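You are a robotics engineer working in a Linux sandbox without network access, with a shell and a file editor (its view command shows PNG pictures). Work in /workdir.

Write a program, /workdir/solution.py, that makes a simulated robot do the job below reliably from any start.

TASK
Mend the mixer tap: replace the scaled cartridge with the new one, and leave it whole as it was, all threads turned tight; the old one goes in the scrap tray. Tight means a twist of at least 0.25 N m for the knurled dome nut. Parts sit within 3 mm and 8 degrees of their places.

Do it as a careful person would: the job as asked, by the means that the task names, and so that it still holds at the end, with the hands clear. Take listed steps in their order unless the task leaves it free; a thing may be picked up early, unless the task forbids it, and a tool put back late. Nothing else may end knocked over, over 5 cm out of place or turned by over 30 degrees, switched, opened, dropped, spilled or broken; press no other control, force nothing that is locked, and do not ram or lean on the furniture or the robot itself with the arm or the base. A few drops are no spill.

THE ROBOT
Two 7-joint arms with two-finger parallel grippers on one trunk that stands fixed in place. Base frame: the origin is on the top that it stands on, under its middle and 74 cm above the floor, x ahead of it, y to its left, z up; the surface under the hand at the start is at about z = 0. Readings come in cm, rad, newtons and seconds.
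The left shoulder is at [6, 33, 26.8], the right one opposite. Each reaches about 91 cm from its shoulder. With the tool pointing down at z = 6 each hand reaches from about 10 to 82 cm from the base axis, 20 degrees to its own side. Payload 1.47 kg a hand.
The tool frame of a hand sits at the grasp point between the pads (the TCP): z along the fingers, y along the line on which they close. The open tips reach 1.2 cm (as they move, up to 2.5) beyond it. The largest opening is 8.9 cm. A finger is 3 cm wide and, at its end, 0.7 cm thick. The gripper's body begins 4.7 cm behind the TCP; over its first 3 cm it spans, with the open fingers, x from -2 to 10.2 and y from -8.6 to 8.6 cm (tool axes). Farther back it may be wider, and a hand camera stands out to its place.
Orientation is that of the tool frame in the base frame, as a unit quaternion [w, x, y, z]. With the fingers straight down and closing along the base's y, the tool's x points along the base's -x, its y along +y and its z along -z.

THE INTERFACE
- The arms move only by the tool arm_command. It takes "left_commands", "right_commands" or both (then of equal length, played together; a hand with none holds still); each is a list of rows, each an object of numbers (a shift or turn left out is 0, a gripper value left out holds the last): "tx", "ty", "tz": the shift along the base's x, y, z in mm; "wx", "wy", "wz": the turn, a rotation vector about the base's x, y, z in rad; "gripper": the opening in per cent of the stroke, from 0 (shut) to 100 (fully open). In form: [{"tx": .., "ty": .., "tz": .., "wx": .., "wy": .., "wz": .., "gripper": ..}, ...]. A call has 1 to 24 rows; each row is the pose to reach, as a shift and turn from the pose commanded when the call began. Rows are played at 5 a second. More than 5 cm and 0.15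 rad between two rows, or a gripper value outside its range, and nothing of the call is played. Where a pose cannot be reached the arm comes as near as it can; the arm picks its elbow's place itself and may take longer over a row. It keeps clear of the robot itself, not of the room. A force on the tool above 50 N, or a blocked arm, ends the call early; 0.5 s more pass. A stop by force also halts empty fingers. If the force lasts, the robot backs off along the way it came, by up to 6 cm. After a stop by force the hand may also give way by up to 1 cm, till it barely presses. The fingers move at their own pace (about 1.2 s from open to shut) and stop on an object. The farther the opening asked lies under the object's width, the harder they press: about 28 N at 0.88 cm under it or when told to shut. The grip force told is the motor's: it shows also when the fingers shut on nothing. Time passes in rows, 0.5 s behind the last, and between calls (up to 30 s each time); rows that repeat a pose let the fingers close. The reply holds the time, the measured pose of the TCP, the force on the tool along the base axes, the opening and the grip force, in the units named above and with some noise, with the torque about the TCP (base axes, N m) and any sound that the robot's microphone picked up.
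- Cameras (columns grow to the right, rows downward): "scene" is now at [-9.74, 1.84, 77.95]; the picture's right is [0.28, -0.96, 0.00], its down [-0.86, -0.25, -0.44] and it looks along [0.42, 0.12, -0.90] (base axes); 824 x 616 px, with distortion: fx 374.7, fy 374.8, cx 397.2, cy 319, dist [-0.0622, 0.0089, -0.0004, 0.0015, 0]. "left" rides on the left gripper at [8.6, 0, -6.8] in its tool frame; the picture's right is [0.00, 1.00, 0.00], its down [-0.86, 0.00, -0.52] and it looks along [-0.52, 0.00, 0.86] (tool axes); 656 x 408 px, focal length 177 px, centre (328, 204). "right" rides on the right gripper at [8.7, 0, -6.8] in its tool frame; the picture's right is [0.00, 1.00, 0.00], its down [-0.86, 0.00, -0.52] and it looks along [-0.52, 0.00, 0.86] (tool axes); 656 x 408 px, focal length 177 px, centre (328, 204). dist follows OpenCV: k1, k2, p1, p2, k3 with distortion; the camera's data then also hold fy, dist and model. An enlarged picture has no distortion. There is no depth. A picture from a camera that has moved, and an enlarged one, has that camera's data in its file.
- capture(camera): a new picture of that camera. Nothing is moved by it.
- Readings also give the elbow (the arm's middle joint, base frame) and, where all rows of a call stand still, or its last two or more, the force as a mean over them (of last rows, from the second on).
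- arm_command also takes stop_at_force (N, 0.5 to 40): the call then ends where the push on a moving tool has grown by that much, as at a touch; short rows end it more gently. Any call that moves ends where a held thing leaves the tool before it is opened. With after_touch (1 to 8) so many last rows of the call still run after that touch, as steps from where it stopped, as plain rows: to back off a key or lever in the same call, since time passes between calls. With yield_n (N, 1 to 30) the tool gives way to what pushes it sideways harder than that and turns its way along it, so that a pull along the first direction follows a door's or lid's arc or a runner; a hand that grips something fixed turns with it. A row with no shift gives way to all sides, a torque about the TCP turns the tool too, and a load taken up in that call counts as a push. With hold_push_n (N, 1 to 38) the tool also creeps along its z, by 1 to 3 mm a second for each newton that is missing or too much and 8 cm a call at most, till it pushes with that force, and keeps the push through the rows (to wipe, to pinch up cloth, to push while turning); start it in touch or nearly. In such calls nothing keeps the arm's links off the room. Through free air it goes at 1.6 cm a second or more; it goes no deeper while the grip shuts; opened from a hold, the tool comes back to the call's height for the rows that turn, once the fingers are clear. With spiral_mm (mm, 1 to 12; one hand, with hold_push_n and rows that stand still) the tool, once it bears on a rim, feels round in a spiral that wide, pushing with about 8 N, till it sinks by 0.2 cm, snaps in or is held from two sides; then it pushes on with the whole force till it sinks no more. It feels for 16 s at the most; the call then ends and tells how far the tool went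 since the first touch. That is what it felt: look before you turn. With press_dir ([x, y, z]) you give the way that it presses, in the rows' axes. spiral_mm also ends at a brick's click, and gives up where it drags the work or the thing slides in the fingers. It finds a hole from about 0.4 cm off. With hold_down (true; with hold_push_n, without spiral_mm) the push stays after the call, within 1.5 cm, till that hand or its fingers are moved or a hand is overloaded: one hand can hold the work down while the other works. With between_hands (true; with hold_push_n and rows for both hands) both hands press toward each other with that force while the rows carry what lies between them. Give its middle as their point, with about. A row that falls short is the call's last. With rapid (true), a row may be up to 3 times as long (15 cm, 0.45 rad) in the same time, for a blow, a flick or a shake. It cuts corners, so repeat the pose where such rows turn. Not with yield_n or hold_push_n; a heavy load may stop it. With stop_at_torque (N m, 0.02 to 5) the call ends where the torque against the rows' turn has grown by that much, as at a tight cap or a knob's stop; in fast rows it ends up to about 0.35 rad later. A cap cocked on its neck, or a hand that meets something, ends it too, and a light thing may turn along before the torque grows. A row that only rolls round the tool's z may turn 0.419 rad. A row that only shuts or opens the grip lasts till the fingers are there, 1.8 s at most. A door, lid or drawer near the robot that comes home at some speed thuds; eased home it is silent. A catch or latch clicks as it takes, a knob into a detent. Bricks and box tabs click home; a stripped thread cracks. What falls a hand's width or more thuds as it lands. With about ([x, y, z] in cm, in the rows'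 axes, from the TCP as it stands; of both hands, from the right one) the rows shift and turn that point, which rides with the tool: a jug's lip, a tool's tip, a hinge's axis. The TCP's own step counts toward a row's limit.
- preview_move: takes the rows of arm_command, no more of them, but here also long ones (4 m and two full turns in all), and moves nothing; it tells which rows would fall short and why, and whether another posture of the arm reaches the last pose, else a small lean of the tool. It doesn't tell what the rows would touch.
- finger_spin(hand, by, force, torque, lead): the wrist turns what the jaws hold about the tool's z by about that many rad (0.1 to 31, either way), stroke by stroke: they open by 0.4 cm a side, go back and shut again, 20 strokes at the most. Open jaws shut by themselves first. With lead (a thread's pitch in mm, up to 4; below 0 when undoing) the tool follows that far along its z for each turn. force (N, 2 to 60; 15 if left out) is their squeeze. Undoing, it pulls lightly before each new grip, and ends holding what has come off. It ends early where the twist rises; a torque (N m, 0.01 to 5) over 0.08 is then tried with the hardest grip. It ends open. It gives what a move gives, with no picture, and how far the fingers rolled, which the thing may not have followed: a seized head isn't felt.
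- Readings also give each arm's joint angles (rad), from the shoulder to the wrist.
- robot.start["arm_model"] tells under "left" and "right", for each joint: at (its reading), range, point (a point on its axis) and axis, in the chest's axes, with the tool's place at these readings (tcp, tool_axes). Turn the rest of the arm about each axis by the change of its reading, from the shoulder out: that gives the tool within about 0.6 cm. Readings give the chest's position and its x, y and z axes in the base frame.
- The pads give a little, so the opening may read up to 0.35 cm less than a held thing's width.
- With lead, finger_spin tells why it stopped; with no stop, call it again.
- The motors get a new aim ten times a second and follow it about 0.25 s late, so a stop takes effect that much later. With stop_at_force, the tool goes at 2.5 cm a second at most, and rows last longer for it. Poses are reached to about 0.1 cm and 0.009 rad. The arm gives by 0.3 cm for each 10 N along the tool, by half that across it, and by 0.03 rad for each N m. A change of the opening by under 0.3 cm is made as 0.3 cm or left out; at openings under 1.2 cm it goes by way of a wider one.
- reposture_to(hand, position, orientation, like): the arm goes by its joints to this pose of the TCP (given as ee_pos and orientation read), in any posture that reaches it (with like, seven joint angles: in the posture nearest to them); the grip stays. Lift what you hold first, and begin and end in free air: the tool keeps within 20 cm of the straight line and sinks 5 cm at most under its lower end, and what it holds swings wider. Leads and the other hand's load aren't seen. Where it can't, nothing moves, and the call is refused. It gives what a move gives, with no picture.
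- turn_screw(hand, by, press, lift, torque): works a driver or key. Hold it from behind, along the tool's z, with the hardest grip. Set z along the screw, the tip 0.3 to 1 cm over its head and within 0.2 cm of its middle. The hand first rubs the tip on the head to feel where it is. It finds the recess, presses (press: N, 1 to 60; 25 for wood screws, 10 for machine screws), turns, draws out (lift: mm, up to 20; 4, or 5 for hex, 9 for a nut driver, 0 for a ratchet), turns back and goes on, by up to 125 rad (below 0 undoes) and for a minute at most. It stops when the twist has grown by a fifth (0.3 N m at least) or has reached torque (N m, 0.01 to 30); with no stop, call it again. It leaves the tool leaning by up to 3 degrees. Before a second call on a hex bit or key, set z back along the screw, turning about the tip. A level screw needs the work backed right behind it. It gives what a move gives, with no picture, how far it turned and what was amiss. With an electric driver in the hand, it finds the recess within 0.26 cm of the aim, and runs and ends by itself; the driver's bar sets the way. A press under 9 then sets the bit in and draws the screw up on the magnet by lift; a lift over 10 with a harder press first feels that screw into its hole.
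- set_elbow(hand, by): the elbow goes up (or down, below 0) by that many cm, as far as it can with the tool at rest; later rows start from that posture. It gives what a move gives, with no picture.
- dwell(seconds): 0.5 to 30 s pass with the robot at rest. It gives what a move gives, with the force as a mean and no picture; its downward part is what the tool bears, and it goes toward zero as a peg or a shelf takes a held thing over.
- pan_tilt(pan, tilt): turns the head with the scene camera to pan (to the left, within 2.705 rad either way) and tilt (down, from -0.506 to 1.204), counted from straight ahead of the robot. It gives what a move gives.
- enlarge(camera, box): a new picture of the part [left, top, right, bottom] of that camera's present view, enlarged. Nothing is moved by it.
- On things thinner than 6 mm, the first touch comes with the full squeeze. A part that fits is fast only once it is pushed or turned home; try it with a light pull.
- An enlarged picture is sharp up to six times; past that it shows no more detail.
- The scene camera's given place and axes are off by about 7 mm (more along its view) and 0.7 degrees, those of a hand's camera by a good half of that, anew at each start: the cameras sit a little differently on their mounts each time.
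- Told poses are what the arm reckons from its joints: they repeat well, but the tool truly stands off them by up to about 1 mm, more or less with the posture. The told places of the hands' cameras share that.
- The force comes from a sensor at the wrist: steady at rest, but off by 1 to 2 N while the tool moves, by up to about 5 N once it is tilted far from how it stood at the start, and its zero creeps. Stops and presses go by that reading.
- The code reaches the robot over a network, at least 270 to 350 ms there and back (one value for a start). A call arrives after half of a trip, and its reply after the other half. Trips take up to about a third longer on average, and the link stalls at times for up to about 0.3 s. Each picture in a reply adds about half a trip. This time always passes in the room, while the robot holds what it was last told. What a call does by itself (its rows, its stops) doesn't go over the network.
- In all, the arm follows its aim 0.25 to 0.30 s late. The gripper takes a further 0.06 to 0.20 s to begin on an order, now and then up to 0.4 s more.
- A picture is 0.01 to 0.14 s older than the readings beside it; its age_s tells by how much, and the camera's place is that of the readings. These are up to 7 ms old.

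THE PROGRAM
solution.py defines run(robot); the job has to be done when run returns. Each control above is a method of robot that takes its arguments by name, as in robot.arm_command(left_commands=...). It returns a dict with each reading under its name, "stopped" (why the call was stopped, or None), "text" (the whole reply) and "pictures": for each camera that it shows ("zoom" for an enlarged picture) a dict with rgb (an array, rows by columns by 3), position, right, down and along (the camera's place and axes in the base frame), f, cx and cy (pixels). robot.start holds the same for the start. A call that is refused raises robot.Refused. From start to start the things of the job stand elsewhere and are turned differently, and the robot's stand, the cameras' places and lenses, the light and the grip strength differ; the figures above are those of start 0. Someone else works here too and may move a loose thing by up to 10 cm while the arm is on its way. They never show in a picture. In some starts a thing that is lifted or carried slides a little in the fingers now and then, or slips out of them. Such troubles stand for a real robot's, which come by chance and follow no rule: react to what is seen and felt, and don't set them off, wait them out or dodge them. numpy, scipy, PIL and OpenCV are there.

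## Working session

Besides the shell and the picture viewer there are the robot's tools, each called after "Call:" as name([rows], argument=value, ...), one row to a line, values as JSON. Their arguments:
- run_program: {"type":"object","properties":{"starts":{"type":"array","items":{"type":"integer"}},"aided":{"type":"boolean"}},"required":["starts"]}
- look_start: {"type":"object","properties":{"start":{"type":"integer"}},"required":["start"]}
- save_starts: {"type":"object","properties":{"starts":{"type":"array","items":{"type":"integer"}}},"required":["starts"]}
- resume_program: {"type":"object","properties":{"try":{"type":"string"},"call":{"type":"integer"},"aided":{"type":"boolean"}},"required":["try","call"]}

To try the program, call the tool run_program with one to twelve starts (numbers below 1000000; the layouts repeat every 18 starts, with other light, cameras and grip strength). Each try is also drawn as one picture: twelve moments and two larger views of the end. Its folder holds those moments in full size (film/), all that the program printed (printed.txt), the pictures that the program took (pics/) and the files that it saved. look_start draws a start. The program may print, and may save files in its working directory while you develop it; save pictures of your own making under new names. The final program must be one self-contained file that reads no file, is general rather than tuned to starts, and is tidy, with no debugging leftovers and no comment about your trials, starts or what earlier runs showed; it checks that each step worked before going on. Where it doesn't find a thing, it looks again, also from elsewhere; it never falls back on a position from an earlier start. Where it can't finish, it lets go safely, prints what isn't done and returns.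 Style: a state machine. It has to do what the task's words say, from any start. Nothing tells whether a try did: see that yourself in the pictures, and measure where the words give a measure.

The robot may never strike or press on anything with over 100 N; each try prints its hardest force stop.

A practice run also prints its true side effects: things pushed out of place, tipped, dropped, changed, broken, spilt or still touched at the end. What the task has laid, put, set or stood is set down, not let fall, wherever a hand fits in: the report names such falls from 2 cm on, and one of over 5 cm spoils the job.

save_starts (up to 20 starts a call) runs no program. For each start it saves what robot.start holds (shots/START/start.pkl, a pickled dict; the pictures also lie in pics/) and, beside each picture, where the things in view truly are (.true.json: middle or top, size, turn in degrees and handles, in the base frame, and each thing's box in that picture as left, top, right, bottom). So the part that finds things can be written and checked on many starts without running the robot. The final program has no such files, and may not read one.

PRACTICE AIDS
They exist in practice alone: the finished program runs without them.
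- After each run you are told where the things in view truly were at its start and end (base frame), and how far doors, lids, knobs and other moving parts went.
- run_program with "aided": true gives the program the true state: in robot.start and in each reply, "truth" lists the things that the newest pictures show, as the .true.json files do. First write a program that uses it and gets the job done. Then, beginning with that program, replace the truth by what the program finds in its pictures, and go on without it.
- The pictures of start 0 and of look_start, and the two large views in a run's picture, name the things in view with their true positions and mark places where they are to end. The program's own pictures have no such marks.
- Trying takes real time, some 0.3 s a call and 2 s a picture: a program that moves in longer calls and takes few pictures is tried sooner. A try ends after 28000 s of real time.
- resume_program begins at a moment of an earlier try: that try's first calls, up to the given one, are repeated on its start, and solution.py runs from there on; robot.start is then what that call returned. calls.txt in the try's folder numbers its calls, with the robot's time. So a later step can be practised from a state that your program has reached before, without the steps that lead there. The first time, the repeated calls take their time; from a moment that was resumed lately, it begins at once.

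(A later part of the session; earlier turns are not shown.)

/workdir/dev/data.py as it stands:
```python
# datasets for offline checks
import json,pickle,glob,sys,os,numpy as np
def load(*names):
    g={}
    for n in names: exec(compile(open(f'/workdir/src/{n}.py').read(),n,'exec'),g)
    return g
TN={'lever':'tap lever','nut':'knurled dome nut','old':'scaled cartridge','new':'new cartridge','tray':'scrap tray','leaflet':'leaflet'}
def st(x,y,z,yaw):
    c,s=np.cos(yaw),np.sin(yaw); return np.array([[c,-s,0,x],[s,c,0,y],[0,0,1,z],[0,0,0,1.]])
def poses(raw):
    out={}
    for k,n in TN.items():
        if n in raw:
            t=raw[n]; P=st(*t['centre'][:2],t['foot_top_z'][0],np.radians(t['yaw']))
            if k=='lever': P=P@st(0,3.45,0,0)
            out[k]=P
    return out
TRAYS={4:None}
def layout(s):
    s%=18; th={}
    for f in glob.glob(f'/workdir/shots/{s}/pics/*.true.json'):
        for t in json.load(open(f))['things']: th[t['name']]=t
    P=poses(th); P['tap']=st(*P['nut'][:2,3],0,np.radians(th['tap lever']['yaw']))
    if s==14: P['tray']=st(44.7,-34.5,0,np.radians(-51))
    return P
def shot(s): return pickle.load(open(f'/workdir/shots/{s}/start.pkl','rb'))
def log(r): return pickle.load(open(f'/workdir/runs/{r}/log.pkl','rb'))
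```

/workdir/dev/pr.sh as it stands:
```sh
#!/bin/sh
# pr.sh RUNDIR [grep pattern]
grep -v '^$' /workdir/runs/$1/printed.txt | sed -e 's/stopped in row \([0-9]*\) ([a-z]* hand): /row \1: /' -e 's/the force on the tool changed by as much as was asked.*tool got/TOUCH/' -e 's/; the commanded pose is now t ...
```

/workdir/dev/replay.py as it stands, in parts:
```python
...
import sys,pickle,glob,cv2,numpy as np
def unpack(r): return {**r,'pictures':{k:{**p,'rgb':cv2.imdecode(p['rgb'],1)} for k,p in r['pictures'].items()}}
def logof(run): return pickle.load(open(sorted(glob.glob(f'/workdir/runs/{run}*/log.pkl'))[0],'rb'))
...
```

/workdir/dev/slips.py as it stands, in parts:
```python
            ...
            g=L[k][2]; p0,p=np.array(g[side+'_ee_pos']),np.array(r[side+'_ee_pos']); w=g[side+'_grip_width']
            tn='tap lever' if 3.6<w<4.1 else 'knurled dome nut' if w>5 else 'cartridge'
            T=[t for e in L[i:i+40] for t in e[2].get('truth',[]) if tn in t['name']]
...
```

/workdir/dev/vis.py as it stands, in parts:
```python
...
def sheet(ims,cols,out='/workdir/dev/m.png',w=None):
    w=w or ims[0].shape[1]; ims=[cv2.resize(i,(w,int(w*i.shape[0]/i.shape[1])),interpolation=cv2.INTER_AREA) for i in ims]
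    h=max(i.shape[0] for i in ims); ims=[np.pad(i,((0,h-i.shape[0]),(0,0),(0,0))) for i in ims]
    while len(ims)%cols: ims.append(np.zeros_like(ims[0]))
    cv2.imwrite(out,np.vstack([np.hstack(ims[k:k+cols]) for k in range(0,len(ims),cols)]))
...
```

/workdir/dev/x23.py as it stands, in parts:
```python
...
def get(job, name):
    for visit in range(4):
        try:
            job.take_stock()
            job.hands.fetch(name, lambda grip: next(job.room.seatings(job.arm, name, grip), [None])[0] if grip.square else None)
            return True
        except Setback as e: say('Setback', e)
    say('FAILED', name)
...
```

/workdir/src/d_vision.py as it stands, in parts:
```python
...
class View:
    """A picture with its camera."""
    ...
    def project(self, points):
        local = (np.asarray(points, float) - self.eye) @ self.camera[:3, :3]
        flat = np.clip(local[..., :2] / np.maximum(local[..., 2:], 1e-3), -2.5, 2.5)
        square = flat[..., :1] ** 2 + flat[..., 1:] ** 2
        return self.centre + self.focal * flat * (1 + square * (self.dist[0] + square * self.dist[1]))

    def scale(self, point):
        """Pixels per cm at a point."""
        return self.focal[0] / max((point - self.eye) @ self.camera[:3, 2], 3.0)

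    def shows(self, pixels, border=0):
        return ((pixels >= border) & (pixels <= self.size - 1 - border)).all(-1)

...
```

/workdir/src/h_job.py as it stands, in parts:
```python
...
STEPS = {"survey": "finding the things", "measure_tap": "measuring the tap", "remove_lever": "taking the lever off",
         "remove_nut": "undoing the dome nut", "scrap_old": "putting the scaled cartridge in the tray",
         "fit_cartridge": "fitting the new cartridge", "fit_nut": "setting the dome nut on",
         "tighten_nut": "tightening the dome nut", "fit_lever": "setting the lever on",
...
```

```bash
cd /workdir/dev; cat > q9.py <<'E'
# q9.py RUN:name[:first] ... : the most detailed pictures of a part after its last drop
from vis import *
import replay,re
TN={'lever':'tap lever','nut':'knurled dome nut','old':'scaled cartridge','new':'new cartridge'}
ims=[]; N=int(sys.argv[1])
for arg in sys.argv[2:]:
    run,name=arg.split(':')[:2]; L=replay.logof(run); first=int(re.findall(r'\[(\d+) t\d+\] DROP',open(f'/workdir/runs/{run}/printed.txt').read())[-1])-2; c=[]
    for i,(n,a,r) in enumerate(L):
        t=[x for x in r.get('truth',[]) if x['name']==TN[name]]
        if i>=first and t and n in('enlarge','capture'):
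            v=View(next(iter(replay.unpack(r)['pictures'].values()))); p=np.array(t[0]['centre']); u=v.project(p[None])[0]; s=v.scale(p)
            if v.shows(u[None],3*s)[0]: c.append((min(s,30),i,a['camera'],v,u,s))
    got=[]
    for _,i,cam,v,u,s in sorted(c,key=lambda x:-x[0]):
        if all(np.linalg.norm(v.eye-e)>6 for e in got) and len(got)<N:
            got.append(v.eye); k=300/(16*s); M=np.array([[k,0,150-k*u[0]],[0,k,150-k*u[1]]]); im=cv2.warpAffine(v.rgb[...,::-1].copy(),M,(300,300),flags=cv2.INTER_CUBIC)
            cv2.putText(im,f'{run[4:]} {i} {cam[0]} {s:.0f}',(3,16),cv2.FONT_HERSHEY_SIMPLEX,0.55,(255,0,255),2); ims.append(im)
    ims+=[np.zeros((300,300,3),np.uint8)]*(N-len(got))
sheet(ims,6 if N in(2,3,6) else N)
E
python q9.py 3 030_start4:lever 030_start6:lever 030_start9:lever 030_start11:lever 030_start13:lever 030_start17:nut 030_start8:old 030_start3:nut; dev=1; ../dev/pr.sh 030_start9 | sed -n '/took lever/,/DROP/p' | head -8; python - <<'E'
import replay
for run,i in(('030_start9',51),('030_start13',54),('030_start17',121)):
    L=replay.logof(run); print(run,[(k,L[k][0],(list(L[k][1].values())[0][-1].get('gripper') if L[k][0]=='arm_command' else ''),L[k][2].get('right_ft_force')) for k in range(i-1,i+4)])
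E
```

```text
[47 t74]  right took lever lean 0 roll -1.1 w 3.8 square True
[48 t76]     right stopped: None ['heard: pop'] p [33.95, -22.73, 17.44] F [0.0, 0.0, -1.3] w 3.8
[53 t82]     right stopped: None ['heard: thud'] p [35.83, -20.06, 21.09] F [-0.2, -0.2, -0.2] w 4.52
[57 t88] DROP lever [ 3.24  0.54 18.35] -> [22.61 -5.13  1.7 ] (0, [0.0, 3.4], 57)
[73 t112]  right took lever lean 0 roll -0.5 w 3.76 square True
[74 t114] RECOVERED lever
[78 t120]     right stopped: None ['heard: thud'] p [32.48, -28.01, 18.83] F [-0.2, 0.0, 0.1] w 4.08
[82 t126] DROP lever [-4.78 -2.68 16.05] -> [  1.44 -12.91   1.6 ] (90, [-0.8, 4.0], 128)
030_start9 [(50, 'arm_command', None, [-0.1, -0.3, -1.2]), (51, 'arm_command', None, [-0.1, -0.4, -1.2]), (52, 'arm_command', 50.561797752808985, [-0.2, -0.2, -0.2]), (53, 'arm_command', None, [0.0, -0.2, -0.3]), (54, 'arm_command', 0.0, [-0.1, -0.3, -0.1])]
030_start13 [(53, 'reposture_to', '', [0.5, 0.0, -0.9]), (54, 'arm_command', None, [0.5, 0.0, -1.1]), (55, 'arm_command', 46.62921348314606, [0.4, -0.1, 0.1]), (56, 'arm_command', None, [0.5, -0.1, 0.4]), (57, 'arm_command', 0.0, [0.6, -0.1, 0.1])]
030_start17 [(120, 'arm_command', None, [0.1, -0.1, 0.1]), (121, 'arm_command', None, [0.0, 0.0, 0.2]), (122, 'arm_command', 63.258426966292134, [0.1, 0.0, 0.0]), (123, 'arm_command', None, [0.1, -0.1, 0.2]), (124, 'arm_command', 0.0, [0.0, 0.0, 0.2])]
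```

View /workdir/dev/m.png

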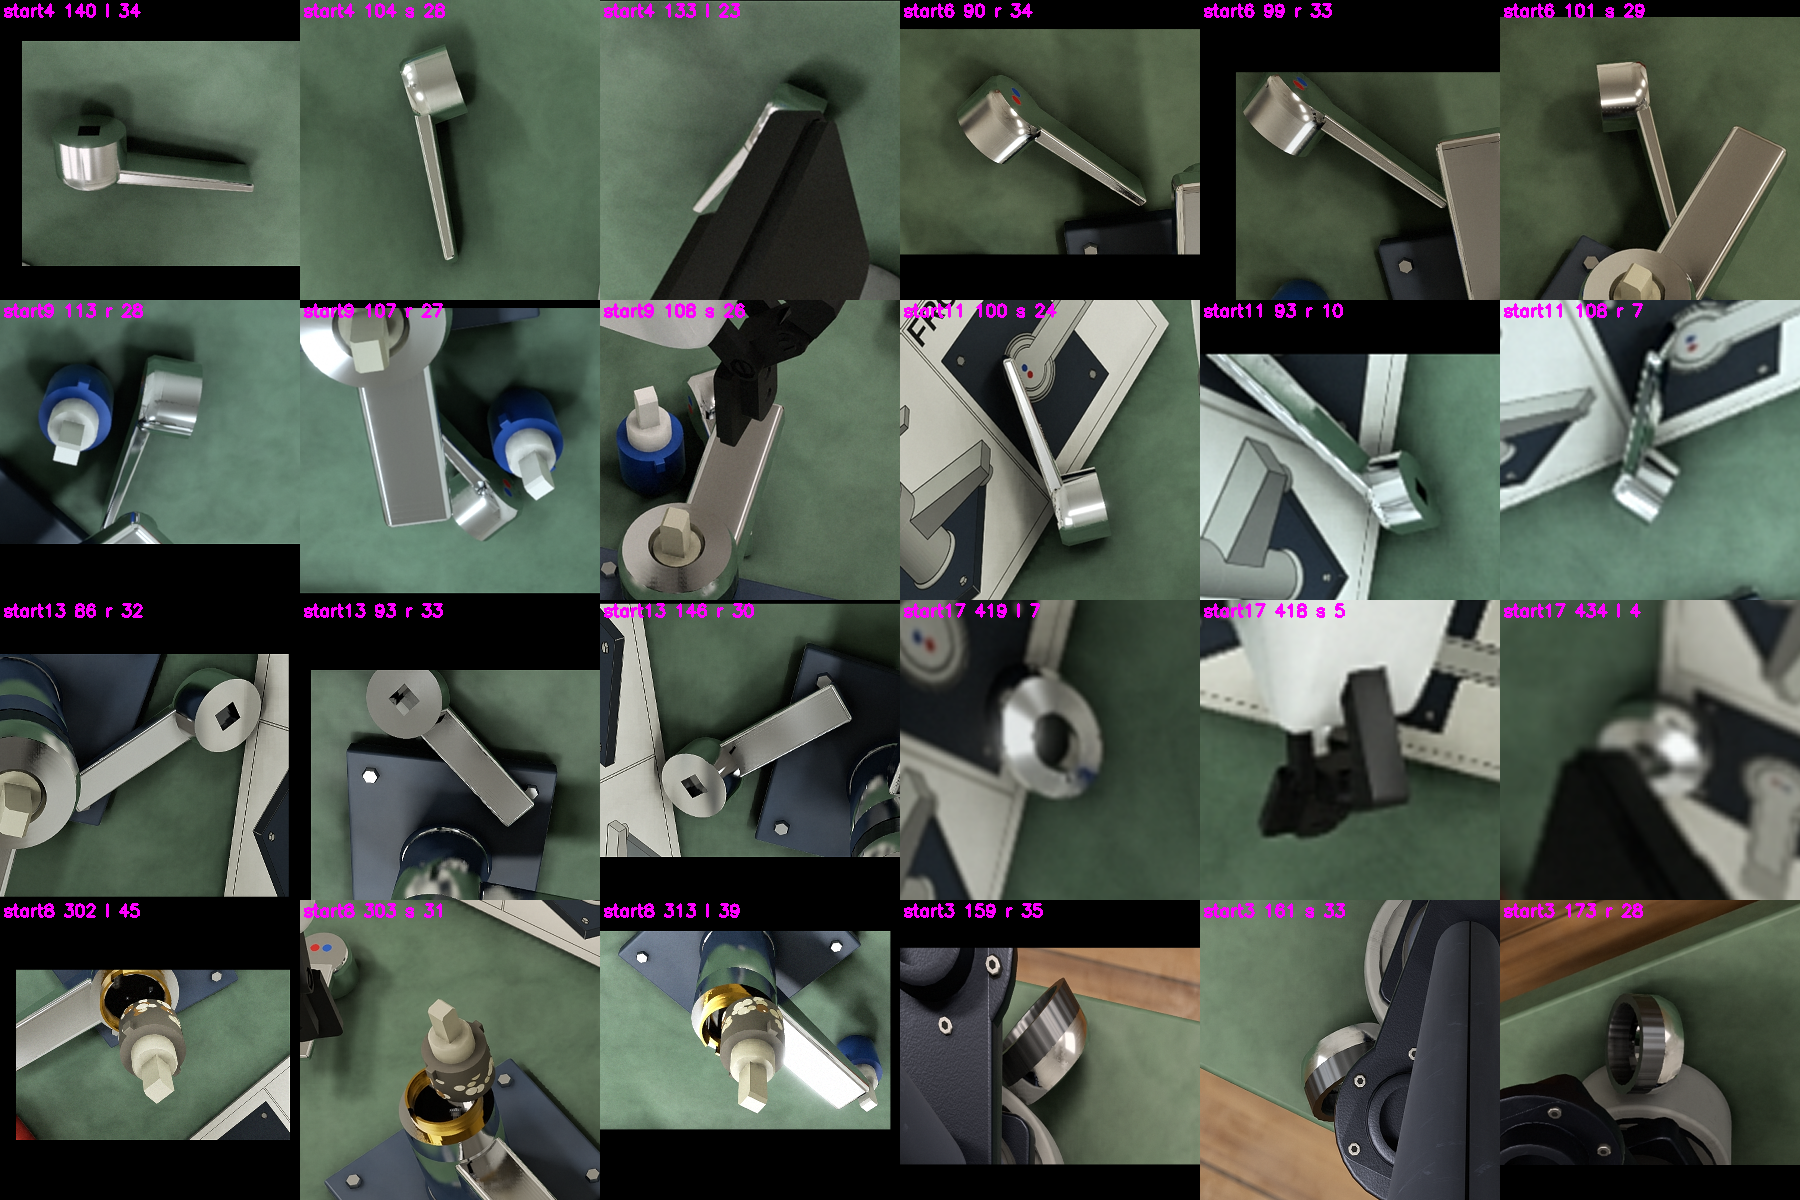

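```bash
cd /workdir; ls; wc -l src/*.py; cat dev/build.sh
```

```text
dev
pics
runs
shots
solution.py
src
start0
   224 src/a_geom.py
   249 src/b_arm.py
   111 src/c_parts.py
   310 src/d_vision.py
   306 src/e_plan.py
   159 src/f_eyes.py
   403 src/g_hands.py
   260 src/h_job.py
  2022 total
#!/bin/sh
# build.sh [extra dev files...]
cd /workdir; cat src/*.py "$@" > solution.py; python -m py_compile solution.py && rm -rf __pycache__
```

```bash
cd /workdir; cat src/a_geom.py src/c_parts.py
```

```text
"""Replace the cartridge of a mixer tap.

Lengths are in cm, angles in rad, forces in N. A pose is a 4 x 4 matrix in the
base frame. The origin of a part lies on its axis, at its foot; the spout of the
tap and the handle of the lever point along their -y.
"""
import heapq
import itertools
from collections import Counter
from contextlib import suppress
from functools import cached_property, lru_cache
from typing import NamedTuple

import cv2
import numpy as np
from scipy import ndimage
from scipy.optimize import least_squares
from scipy.spatial import ConvexHull
from scipy.spatial.transform import Rotation


class Setback(Exception):
    """A step did not work out; the job takes stock and tries again."""


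class Impasse(Exception):
    """The job cannot go on."""


# ---------------------------------------------------------------- poses

def shift(x=0.0, y=0.0, z=0.0):
    pose = np.eye(4)
    pose[:3, 3] = x, y, z
    return pose


def turn(x=0.0, y=0.0, z=0.0):
    pose = np.eye(4)
    pose[:3, :3] = cv2.Rodrigues(np.array([x, y, z], float))[0]
    return pose


def standing(x, y, z=0.0, yaw=0.0):
    return shift(x, y, z) @ turn(z=yaw)


def inverse(pose):
    return np.linalg.inv(pose)


def carry(pose, points):
    return np.asarray(points, float) @ pose[:3, :3].T + pose[:3, 3]


def place_of(pose):
    return pose[:3, 3].copy()


def rotvec_of(pose):
    return Rotation.from_matrix(pose[:3, :3]).as_rotvec()


def yaw_of(pose):
    return np.arctan2(pose[1, 0], pose[0, 0])


def tilt_of(pose):
    return np.arccos(np.clip(pose[2, 2], -1.0, 1.0))


def apart(a, b):
    """Distance and angle between two poses."""
    return np.linalg.norm(a[:3, 3] - b[:3, 3]), np.linalg.norm(rotvec_of(inverse(a) @ b))


def blend(a, b, share):
    pose = turn(*share * rotvec_of(b @ inverse(a))) @ a
    pose[:3, 3] = a[:3, 3] + share * (b[:3, 3] - a[:3, 3])
    return pose


def wrapped(angle, period=2 * np.pi):
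    return (angle + period / 2) % period - period / 2


def unit(vectors):
    return vectors / np.maximum(np.linalg.norm(vectors, axis=-1, keepdims=True), 1e-9)


def straight(start, goal, step=3.0):
    """Poses on the way from one pose to another, short enough for rows."""
    distance, angle = apart(start, goal)
    count = int(max(1, np.ceil(distance / step - 0.01), np.ceil(angle / 0.13)))
    return [blend(start, goal, (i + 1) / count) for i in range(count)]


def cheapest(options):
    """The choices of some (cost, choice) pairs in the order of their costs; a cost of None rules one out."""
    return [choice for _, choice in sorted((pair for pair in options if pair[0] is not None), key=lambda pair: pair[0])]


def cheapest_by_stages(options, *stages):
    """Like cheapest, with further costs of each choice that are worked out only as far as they matter."""
    heap = sorted((cost, number, 0, choice) for number, (cost, choice) in enumerate(options))
    while heap:
        cost, number, stage, choice = heapq.heappop(heap)
        if stage == len(stages):
            yield choice
        elif (more := stages[stage](choice)) is not None:
            heapq.heappush(heap, (cost + more, number, stage + 1, choice))


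DOWN = turn(x=np.pi)


# ---------------------------------------------------------------- shapes

class Solid:
    """The convex hull of some points."""

    def __init__(self, points):
        self.corners = np.array(points, float)
        bounds = np.c_[np.r_[np.eye(3), -np.eye(3)], np.r_[-self.corners.max(0), self.corners.min(0)]]
        planes = np.unique(np.round(np.r_[ConvexHull(self.corners).equations, bounds], 5), axis=0)
        self.normals, self.offsets = planes[:, :3], planes[:, 3]

    def distance(self, points):
        """A lower bound of the distance from the surface; below 0 inside."""
        return (points @ self.normals.T + self.offsets).max(-1)

    def entry(self, eye, points, skin=0.0):
        """The share of the way from the eye to each point at which the solid begins, else inf."""
        outside = self.normals @ eye + self.offsets + skin
        rate = (points - eye) @ self.normals.T
        share = -outside / np.where(np.abs(rate) < 1e-9, 1e-9, rate)
        enters = np.where(rate <= -1e-9, share, 0.0).max(1)
        leaves = np.where(rate > -1e-9, share, np.inf).min(1)
        return np.where(enters < leaves, enters, np.inf)


def circle(radius, z=0.0, count=32):
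    angles = np.arange(count) * 2 * np.pi / count
    return np.c_[radius * np.cos(angles), radius * np.sin(angles), np.full(count, z)]


def lathe(*profile):
    return Solid(np.vstack([circle(radius, z) for radius, z in profile]))


def grid(xs, ys, zs):
    return np.array(list(itertools.product(xs, ys, zs)), float)


def block(xs, ys, zs):
    return Solid(grid(xs, ys, zs))


def beam(*sections):
    """A bar along y; each section is (y, half width, bottom, top)."""
    return Solid([(x, y, z) for y, half, bottom, top in sections for x in (-half, half) for z in (bottom, top)])


def ring(radius, z, x=0.0, y=0.0, count=36):
    """A closed line whose sides touch a level circle."""
    corners = circle(radius / np.cos(np.pi / count), z, count) + [x, y, 0]
    return np.r_[corners, corners[:1]]


def frame_of(xs, ys, z):
    """A closed line round a level rectangle."""
    return [(xs[i], ys[j], z) for i, j in ((0, 0), (1, 0), (1, 1), (0, 1), (0, 0))]


class Shape:
    """A thing as solids, and what a camera sees of it: creases, round sides and spots of colour."""

    def __init__(self, solids, creases=(), barrels=(), spots=(), spacing=0.35, spot_depth=0.0):
        self.solids, self.barrels, self.spacing = list(solids), list(barrels), spacing
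        self.creases, self.spots, self.spot_depth = list(creases), list(spots), spot_depth
        points, tangents = [np.zeros((0, 3))], [np.zeros((0, 3))]
        for line in self.creases:
            for a, b in zip(np.array(line[:-1], float), np.array(line[1:], float)):
                count = max(1, round(np.linalg.norm(b - a) / spacing))
                points.append(a + np.outer((np.arange(count) + 0.5) / count, b - a))
                tangents.append(np.tile(unit(b - a), (count, 1)))
        self.points, self.tangents = np.vstack(points), np.vstack(tangents)
        self.corners = np.vstack([solid.corners for solid in self.solids])
        self.middle = (self.corners.min(0) + self.corners.max(0)) / 2
        self.radius = np.linalg.norm(self.corners - self.middle, axis=1).max()
        outline = np.r_[self.corners[::5], self.points[::6]]
        self.balls = np.c_[outline, np.zeros(len(outline))]

    def gap(self, points, radii, enough=6.0):
        """The least distance of some balls in the thing's own frame, as far as it is small."""
        near = np.linalg.norm(points - self.middle, axis=1) - radii < self.radius + enough
        if not near.any():
            return enough
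        return min(enough, *((solid.distance(points[near]) - radii[near]).min() for solid in self.solids))

    def grounded(self, pose):
        """A pose moved so that the thing touches level ground, with its middle over the origin."""
        return shift(*-carry(pose, self.middle)[:2], -carry(pose, self.corners)[:, 2].min()) @ pose

    def hides(self, eye, points, depth=0.0):
        """Which points the thing hides from an eye, all in its own frame, if it is clear to some depth."""
        return np.any([solid.entry(eye, points, skin=0.04 + depth) < 1 for solid in self.solids], axis=0)

    def seen_spots(self, eye):
        return [(colour, points[~self.hides(eye, points, self.spot_depth)]) for colour, points in self.spots]

    def edges(self, eye):
        """Points and directions of the edges that an eye sees, all in the thing's own frame."""
        points, tangents = [self.points], [self.tangents]
        away, bearing = np.hypot(*eye[:2]), np.arctan2(eye[1], eye[0])
        for (radius, low, high), side in itertools.product(self.barrels, (-1, 1)):
            if away > 1.1 * radius:
                angle = bearing + side * np.arccos(radius / away)
                heights = np.arange(low + self.spacing / 2, high, self.spacing)
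                points.append(np.array([(radius * np.cos(angle), radius * np.sin(angle), z) for z in heights]))
                tangents.append(np.tile([0.0, 0.0, 1.0], (len(heights), 1)))
        points, tangents = np.vstack(points), np.vstack(tangents)
        seen = ~self.hides(eye, points)
        return points[seen], tangents[seen]


# ---------------------------------------------------------------- the things of the job

PARTS = ("lever", "nut", "old", "new")
NAMES = {"lever": "lever", "nut": "dome nut", "old": "scaled cartridge", "new": "new cartridge",
         "whole": "tap", "tray": "scrap tray", "leaflet": "leaflet"}
SEAT_HEIGHT = {"lever": 12.4, "nut": 9.6, "old": 7.7, "new": 7.7}
CLEAR_HEIGHT = {"lever": 14.2, "nut": 14.2, "old": 10.7, "new": 10.7}
PLATE_TOP, TRAY_FLOOR = 1.0, 0.4


def tap_shape():
    bolts = [ring(0.41, 1.3, x, y, count=12) for x in (-5.6, 5.6) for y in (-4.6, 4.6)]
    spout = [(-1.5, -3, 7.35), (-1.5, -12.3, 7.45), (1.5, -12.3, 7.45), (1.5, -3, 7.35)]
    plate = np.r_[grid((-6, -4.3, 4.3, 6), (-3, -1, 1, 3), [1]), grid((-4, -2, 0, 2, 4), (-5, 5), [1])]
    around = np.r_[grid((-8.5, 8.5), (-5, 0, 5), [0]), grid((-5, 0, 5), (-7.5, 7.5), [0])]
    return Shape([block((-7, 7), (-6, 6), (0, 1)), lathe((2.65, 1), (2.65, 9.5)), lathe((2.05, 9.5), (2.05, 10.7)),
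                  beam((-2, 1.5, 5.2, 7.34), (-12.3, 1.5, 5.2, 7.45))],
                 bolts + [frame_of((-6.98, 6.98), (-5.98, 5.98), 0.97), spout, ring(2.65, 9.52), ring(2.04, 10.7)],
                 spots=[("navy", plate), ("green", around), ("bare", grid([0], np.arange(-11.5, -3.5), [7.45]))],
                 spacing=0.7)


def lever_shape():
    def on_handle(x, y, depth):
        return x, y, 2.56 - 0.1 * y - depth

    rims = [[on_handle(x, y, depth) for x, y in ((-1.04, -1.5), (-1.04, -8.7), (1.04, -8.7), (1.04, -1.5))]
            for depth in (0.08, 0.65)]
    dots = [ring(0.28, 2.6, x, 0.39, count=12) for x in (-0.39, 0.39)]
    faces = [on_handle(0, y, depth) for y in np.arange(-8, -2.0) for depth in (0, 0.7)]
    return Shape([lathe((1.89, 0), (1.89, 2.22), (1.69, 2.56)), beam((-0.95, 1.04, 2.0, 2.58), (-8.7, 1.04, 2.78, 3.35))],
                 [ring(1.69, 2.56), ring(1.89, 0, count=18)] + dots + rims, [(1.89, 0.3, 2.2)],
                 [("bare", np.r_[faces, circle(1.2, 2.56, 6), circle(1.3, 0, 6)])], 0.45)


def nut_shape():
    return Shape([lathe((2.62, 0), (2.62, 1.75), (2.36, 2.3), (1.22, 2.56))],
                 [ring(1.22, 2.56), ring(2.36, 2.3, count=48), ring(2.62, 1.14), ring(2.62, 0), ring(2.1, 0)],
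                 [(2.62, 0, 1.75)], [("bare", np.r_[circle(1.8, 2.44, 12), circle(2.35, 0, 12)])])


def cartridge_shape(body_colour, stem_colour):
    square = [(-0.5, -0.5), (0.5, -0.5), (0.5, 0.5), (-0.5, 0.5)]
    stem = [[(x, y, 4.25), (x, y, 6.3)] for x, y in square] + [frame_of((-0.35, 0.35), (-0.49, 0.49), 6.49)]
    lugs = [[(side * x, y, z) for x, y in ((1.73, -0.2), (2.0, -0.2), (2.0, 0.2), (1.73, 0.2))]
            for side in (-1, 1) for z in (2.46, 3.1)]
    lugs += [[(x, y, 2.46), (x, y, 3.1)] for x in (-2.0, 2.0) for y in (-0.2, 0.2)]
    body = np.r_[circle(1.45, 0.8, 10), circle(1.45, 1.8, 10), circle(1.45, 2.9, 8), circle(1.0, 0.28, 4)]
    top = np.r_[circle(0.86, 3.8, 6), circle(0.22, 5.5, 4), circle(0.1, 6.2, 3)]
    return Shape([lathe((1.73, 0), (1.73, 3.15)), lathe((1.14, 3.15), (1.14, 4.1), (1.04, 4.25)),
                  Solid(np.r_[grid((-0.5, 0.5), (-0.5, 0.5), (4.25, 6.3)), grid((-0.35, 0.35), (-0.49, 0.49), [6.49])]),
                  block((-2.0, 2.0), (-0.2, 0.2), (2.46, 3.1))],
                 [ring(1.73, 0), ring(1.73, 3.15), ring(1.14, 3.15), ring(1.12, 4.18, count=24)] + stem + lugs,
                 [(1.73, 0, 3.15), (1.14, 3.15, 4.1)], [(body_colour, body), (stem_colour, top)],
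                 spacing=0.25, spot_depth=0.28)


def tray_shape():
    around = np.r_[grid((-7.7, 7.7), (-4, 0, 4), [0]), grid((-4, 0, 4), (-6.7, 6.7), [0])]
    xs, ys = (-6.32, 6.32), (-5.32, 5.32)
    sides = [[(x, -4.3, 3), (x, 4.3, 3)] for x in xs] + [[(-5.3, y, 3), (5.3, y, 3)] for y in ys]
    walls = [block((x, 0.93 * x), ys, (0, 3)) for x in xs] + [block(xs, (y, 0.92 * y), (0, 3)) for y in ys]
    return Shape(walls + [block(xs, ys, (0, TRAY_FLOOR))], sides,
                 spots=[("red", grid((-5.6, -2, 2, 5.6), (-4.6, -1.5, 1.5, 4.6), [3])), ("green", around)], spacing=0.8)


def leaflet_shape():
    def on_face(spots):
        return np.array([(u, -9.65 + 0.494 * v, 0.87 * v) for u, v in spots])

    border = on_face([(-21, 0), (21, 0), (21, 30.45), (-21, 30.45), (-21, 0)])
    paper = on_face([(u, v) for u in (-20, -7, 7, 20) for v in (1, 7, 13.5, 20, 26)] + [(0, 29), (10, 29), (19, 29)])
    print_ = on_face([(-17, 18), (-12, 18), (-4, 4), (1, 4), (9.5, 3.5), (9.5, 9.5), (13, 3.5), (13, 9.5)])
    return Shape([Solid([(x, y, z) for x in (-21, 21) for y, z in ((-9.65, 0), (5.4, 26.5), (9.65, 0))])], [border],
                 spots=[("pale", paper), ("dark", print_), ("green", grid(np.arange(-20, 21, 5), [-12.5], [0]))],
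                 spacing=2.0)


def whole_shape(tap, nut, lever):
    """The tap with its nut and lever on."""
    pieces = ((tap, shift()), (nut, shift(z=SEAT_HEIGHT["nut"])), (lever, shift(z=SEAT_HEIGHT["lever"])))
    return Shape([Solid(carry(pose, solid.corners)) for shape, pose in pieces for solid in shape.solids],
                 [carry(pose, line) for shape, pose in pieces for line in shape.creases], (),
                 [(colour, carry(pose, points)) for shape, pose in (pieces[0], pieces[2]) for colour, points in shape.spots])


def rests(shape, tilts, yaws):
    """The poses in which a thing may lie on level ground, with its middle over the origin."""
    return [shape.grounded(turn(z=yaw) @ tilt) for tilt in tilts for yaw in np.radians(yaws)]


SHAPES = {"tap": tap_shape(), "lever": lever_shape(), "nut": nut_shape(), "old": cartridge_shape("bare", "bare"),
          "new": cartridge_shape("blue", "pale"), "tray": tray_shape(), "leaflet": leaflet_shape()}
SHAPES["whole"] = whole_shape(SHAPES["tap"], SHAPES["nut"], SHAPES["lever"])
ALL_ROUND = range(0, 360, 10)
UPRIGHT = {name: rests(SHAPES[name], [shift()], yaws) for name, yaws in (
    ("whole", ALL_ROUND), ("tray", range(0, 180, 10)), ("leaflet", range(-200, 21, 6)), ("lever", ALL_ROUND),
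    ("nut", [0]), ("old", range(0, 180, 20)), ("new", range(0, 180, 20)))}
TOPPLED = {"lever": rests(SHAPES["lever"], [turn(x=0.098) @ turn(y=angle) for angle in (-np.pi / 2, np.pi / 2)]
                          + [turn(x=0.388), turn(x=-0.08) @ turn(y=np.pi)], ALL_ROUND),
           "nut": rests(SHAPES["nut"], [turn(x=np.pi)], [0]) + rests(SHAPES["nut"], [turn(x=np.pi / 2)], ALL_ROUND),
           "old": rests(SHAPES["old"], [turn(x=np.pi / 2)], ALL_ROUND),
           "new": rests(SHAPES["new"], [turn(x=np.pi / 2)], ALL_ROUND)}
RESTS = {name: poses + TOPPLED.get(name, []) for name, poses in UPRIGHT.items()}
ALIKE_TURNS = {name: np.radians(turns) for name, turns in (
    ("lever", [0]), ("nut", range(0, 360, 15)), ("old", [0, 180]), ("new", [0, 180]), ("tray", [0, 180]))}
PERIOD = {"lever": 2 * np.pi, "nut": 1e-3, "old": np.pi, "new": np.pi}
CAMERA_MAST = [block((-10, 8), (-2.5, 2.5), (7, 11)), lathe((5.5, 0), (5.5, 8)),
               Solid(np.r_[circle(2.5, 10) - [3, 0, 0], circle(2.5, 45) - [11, 0, 0]])]
```

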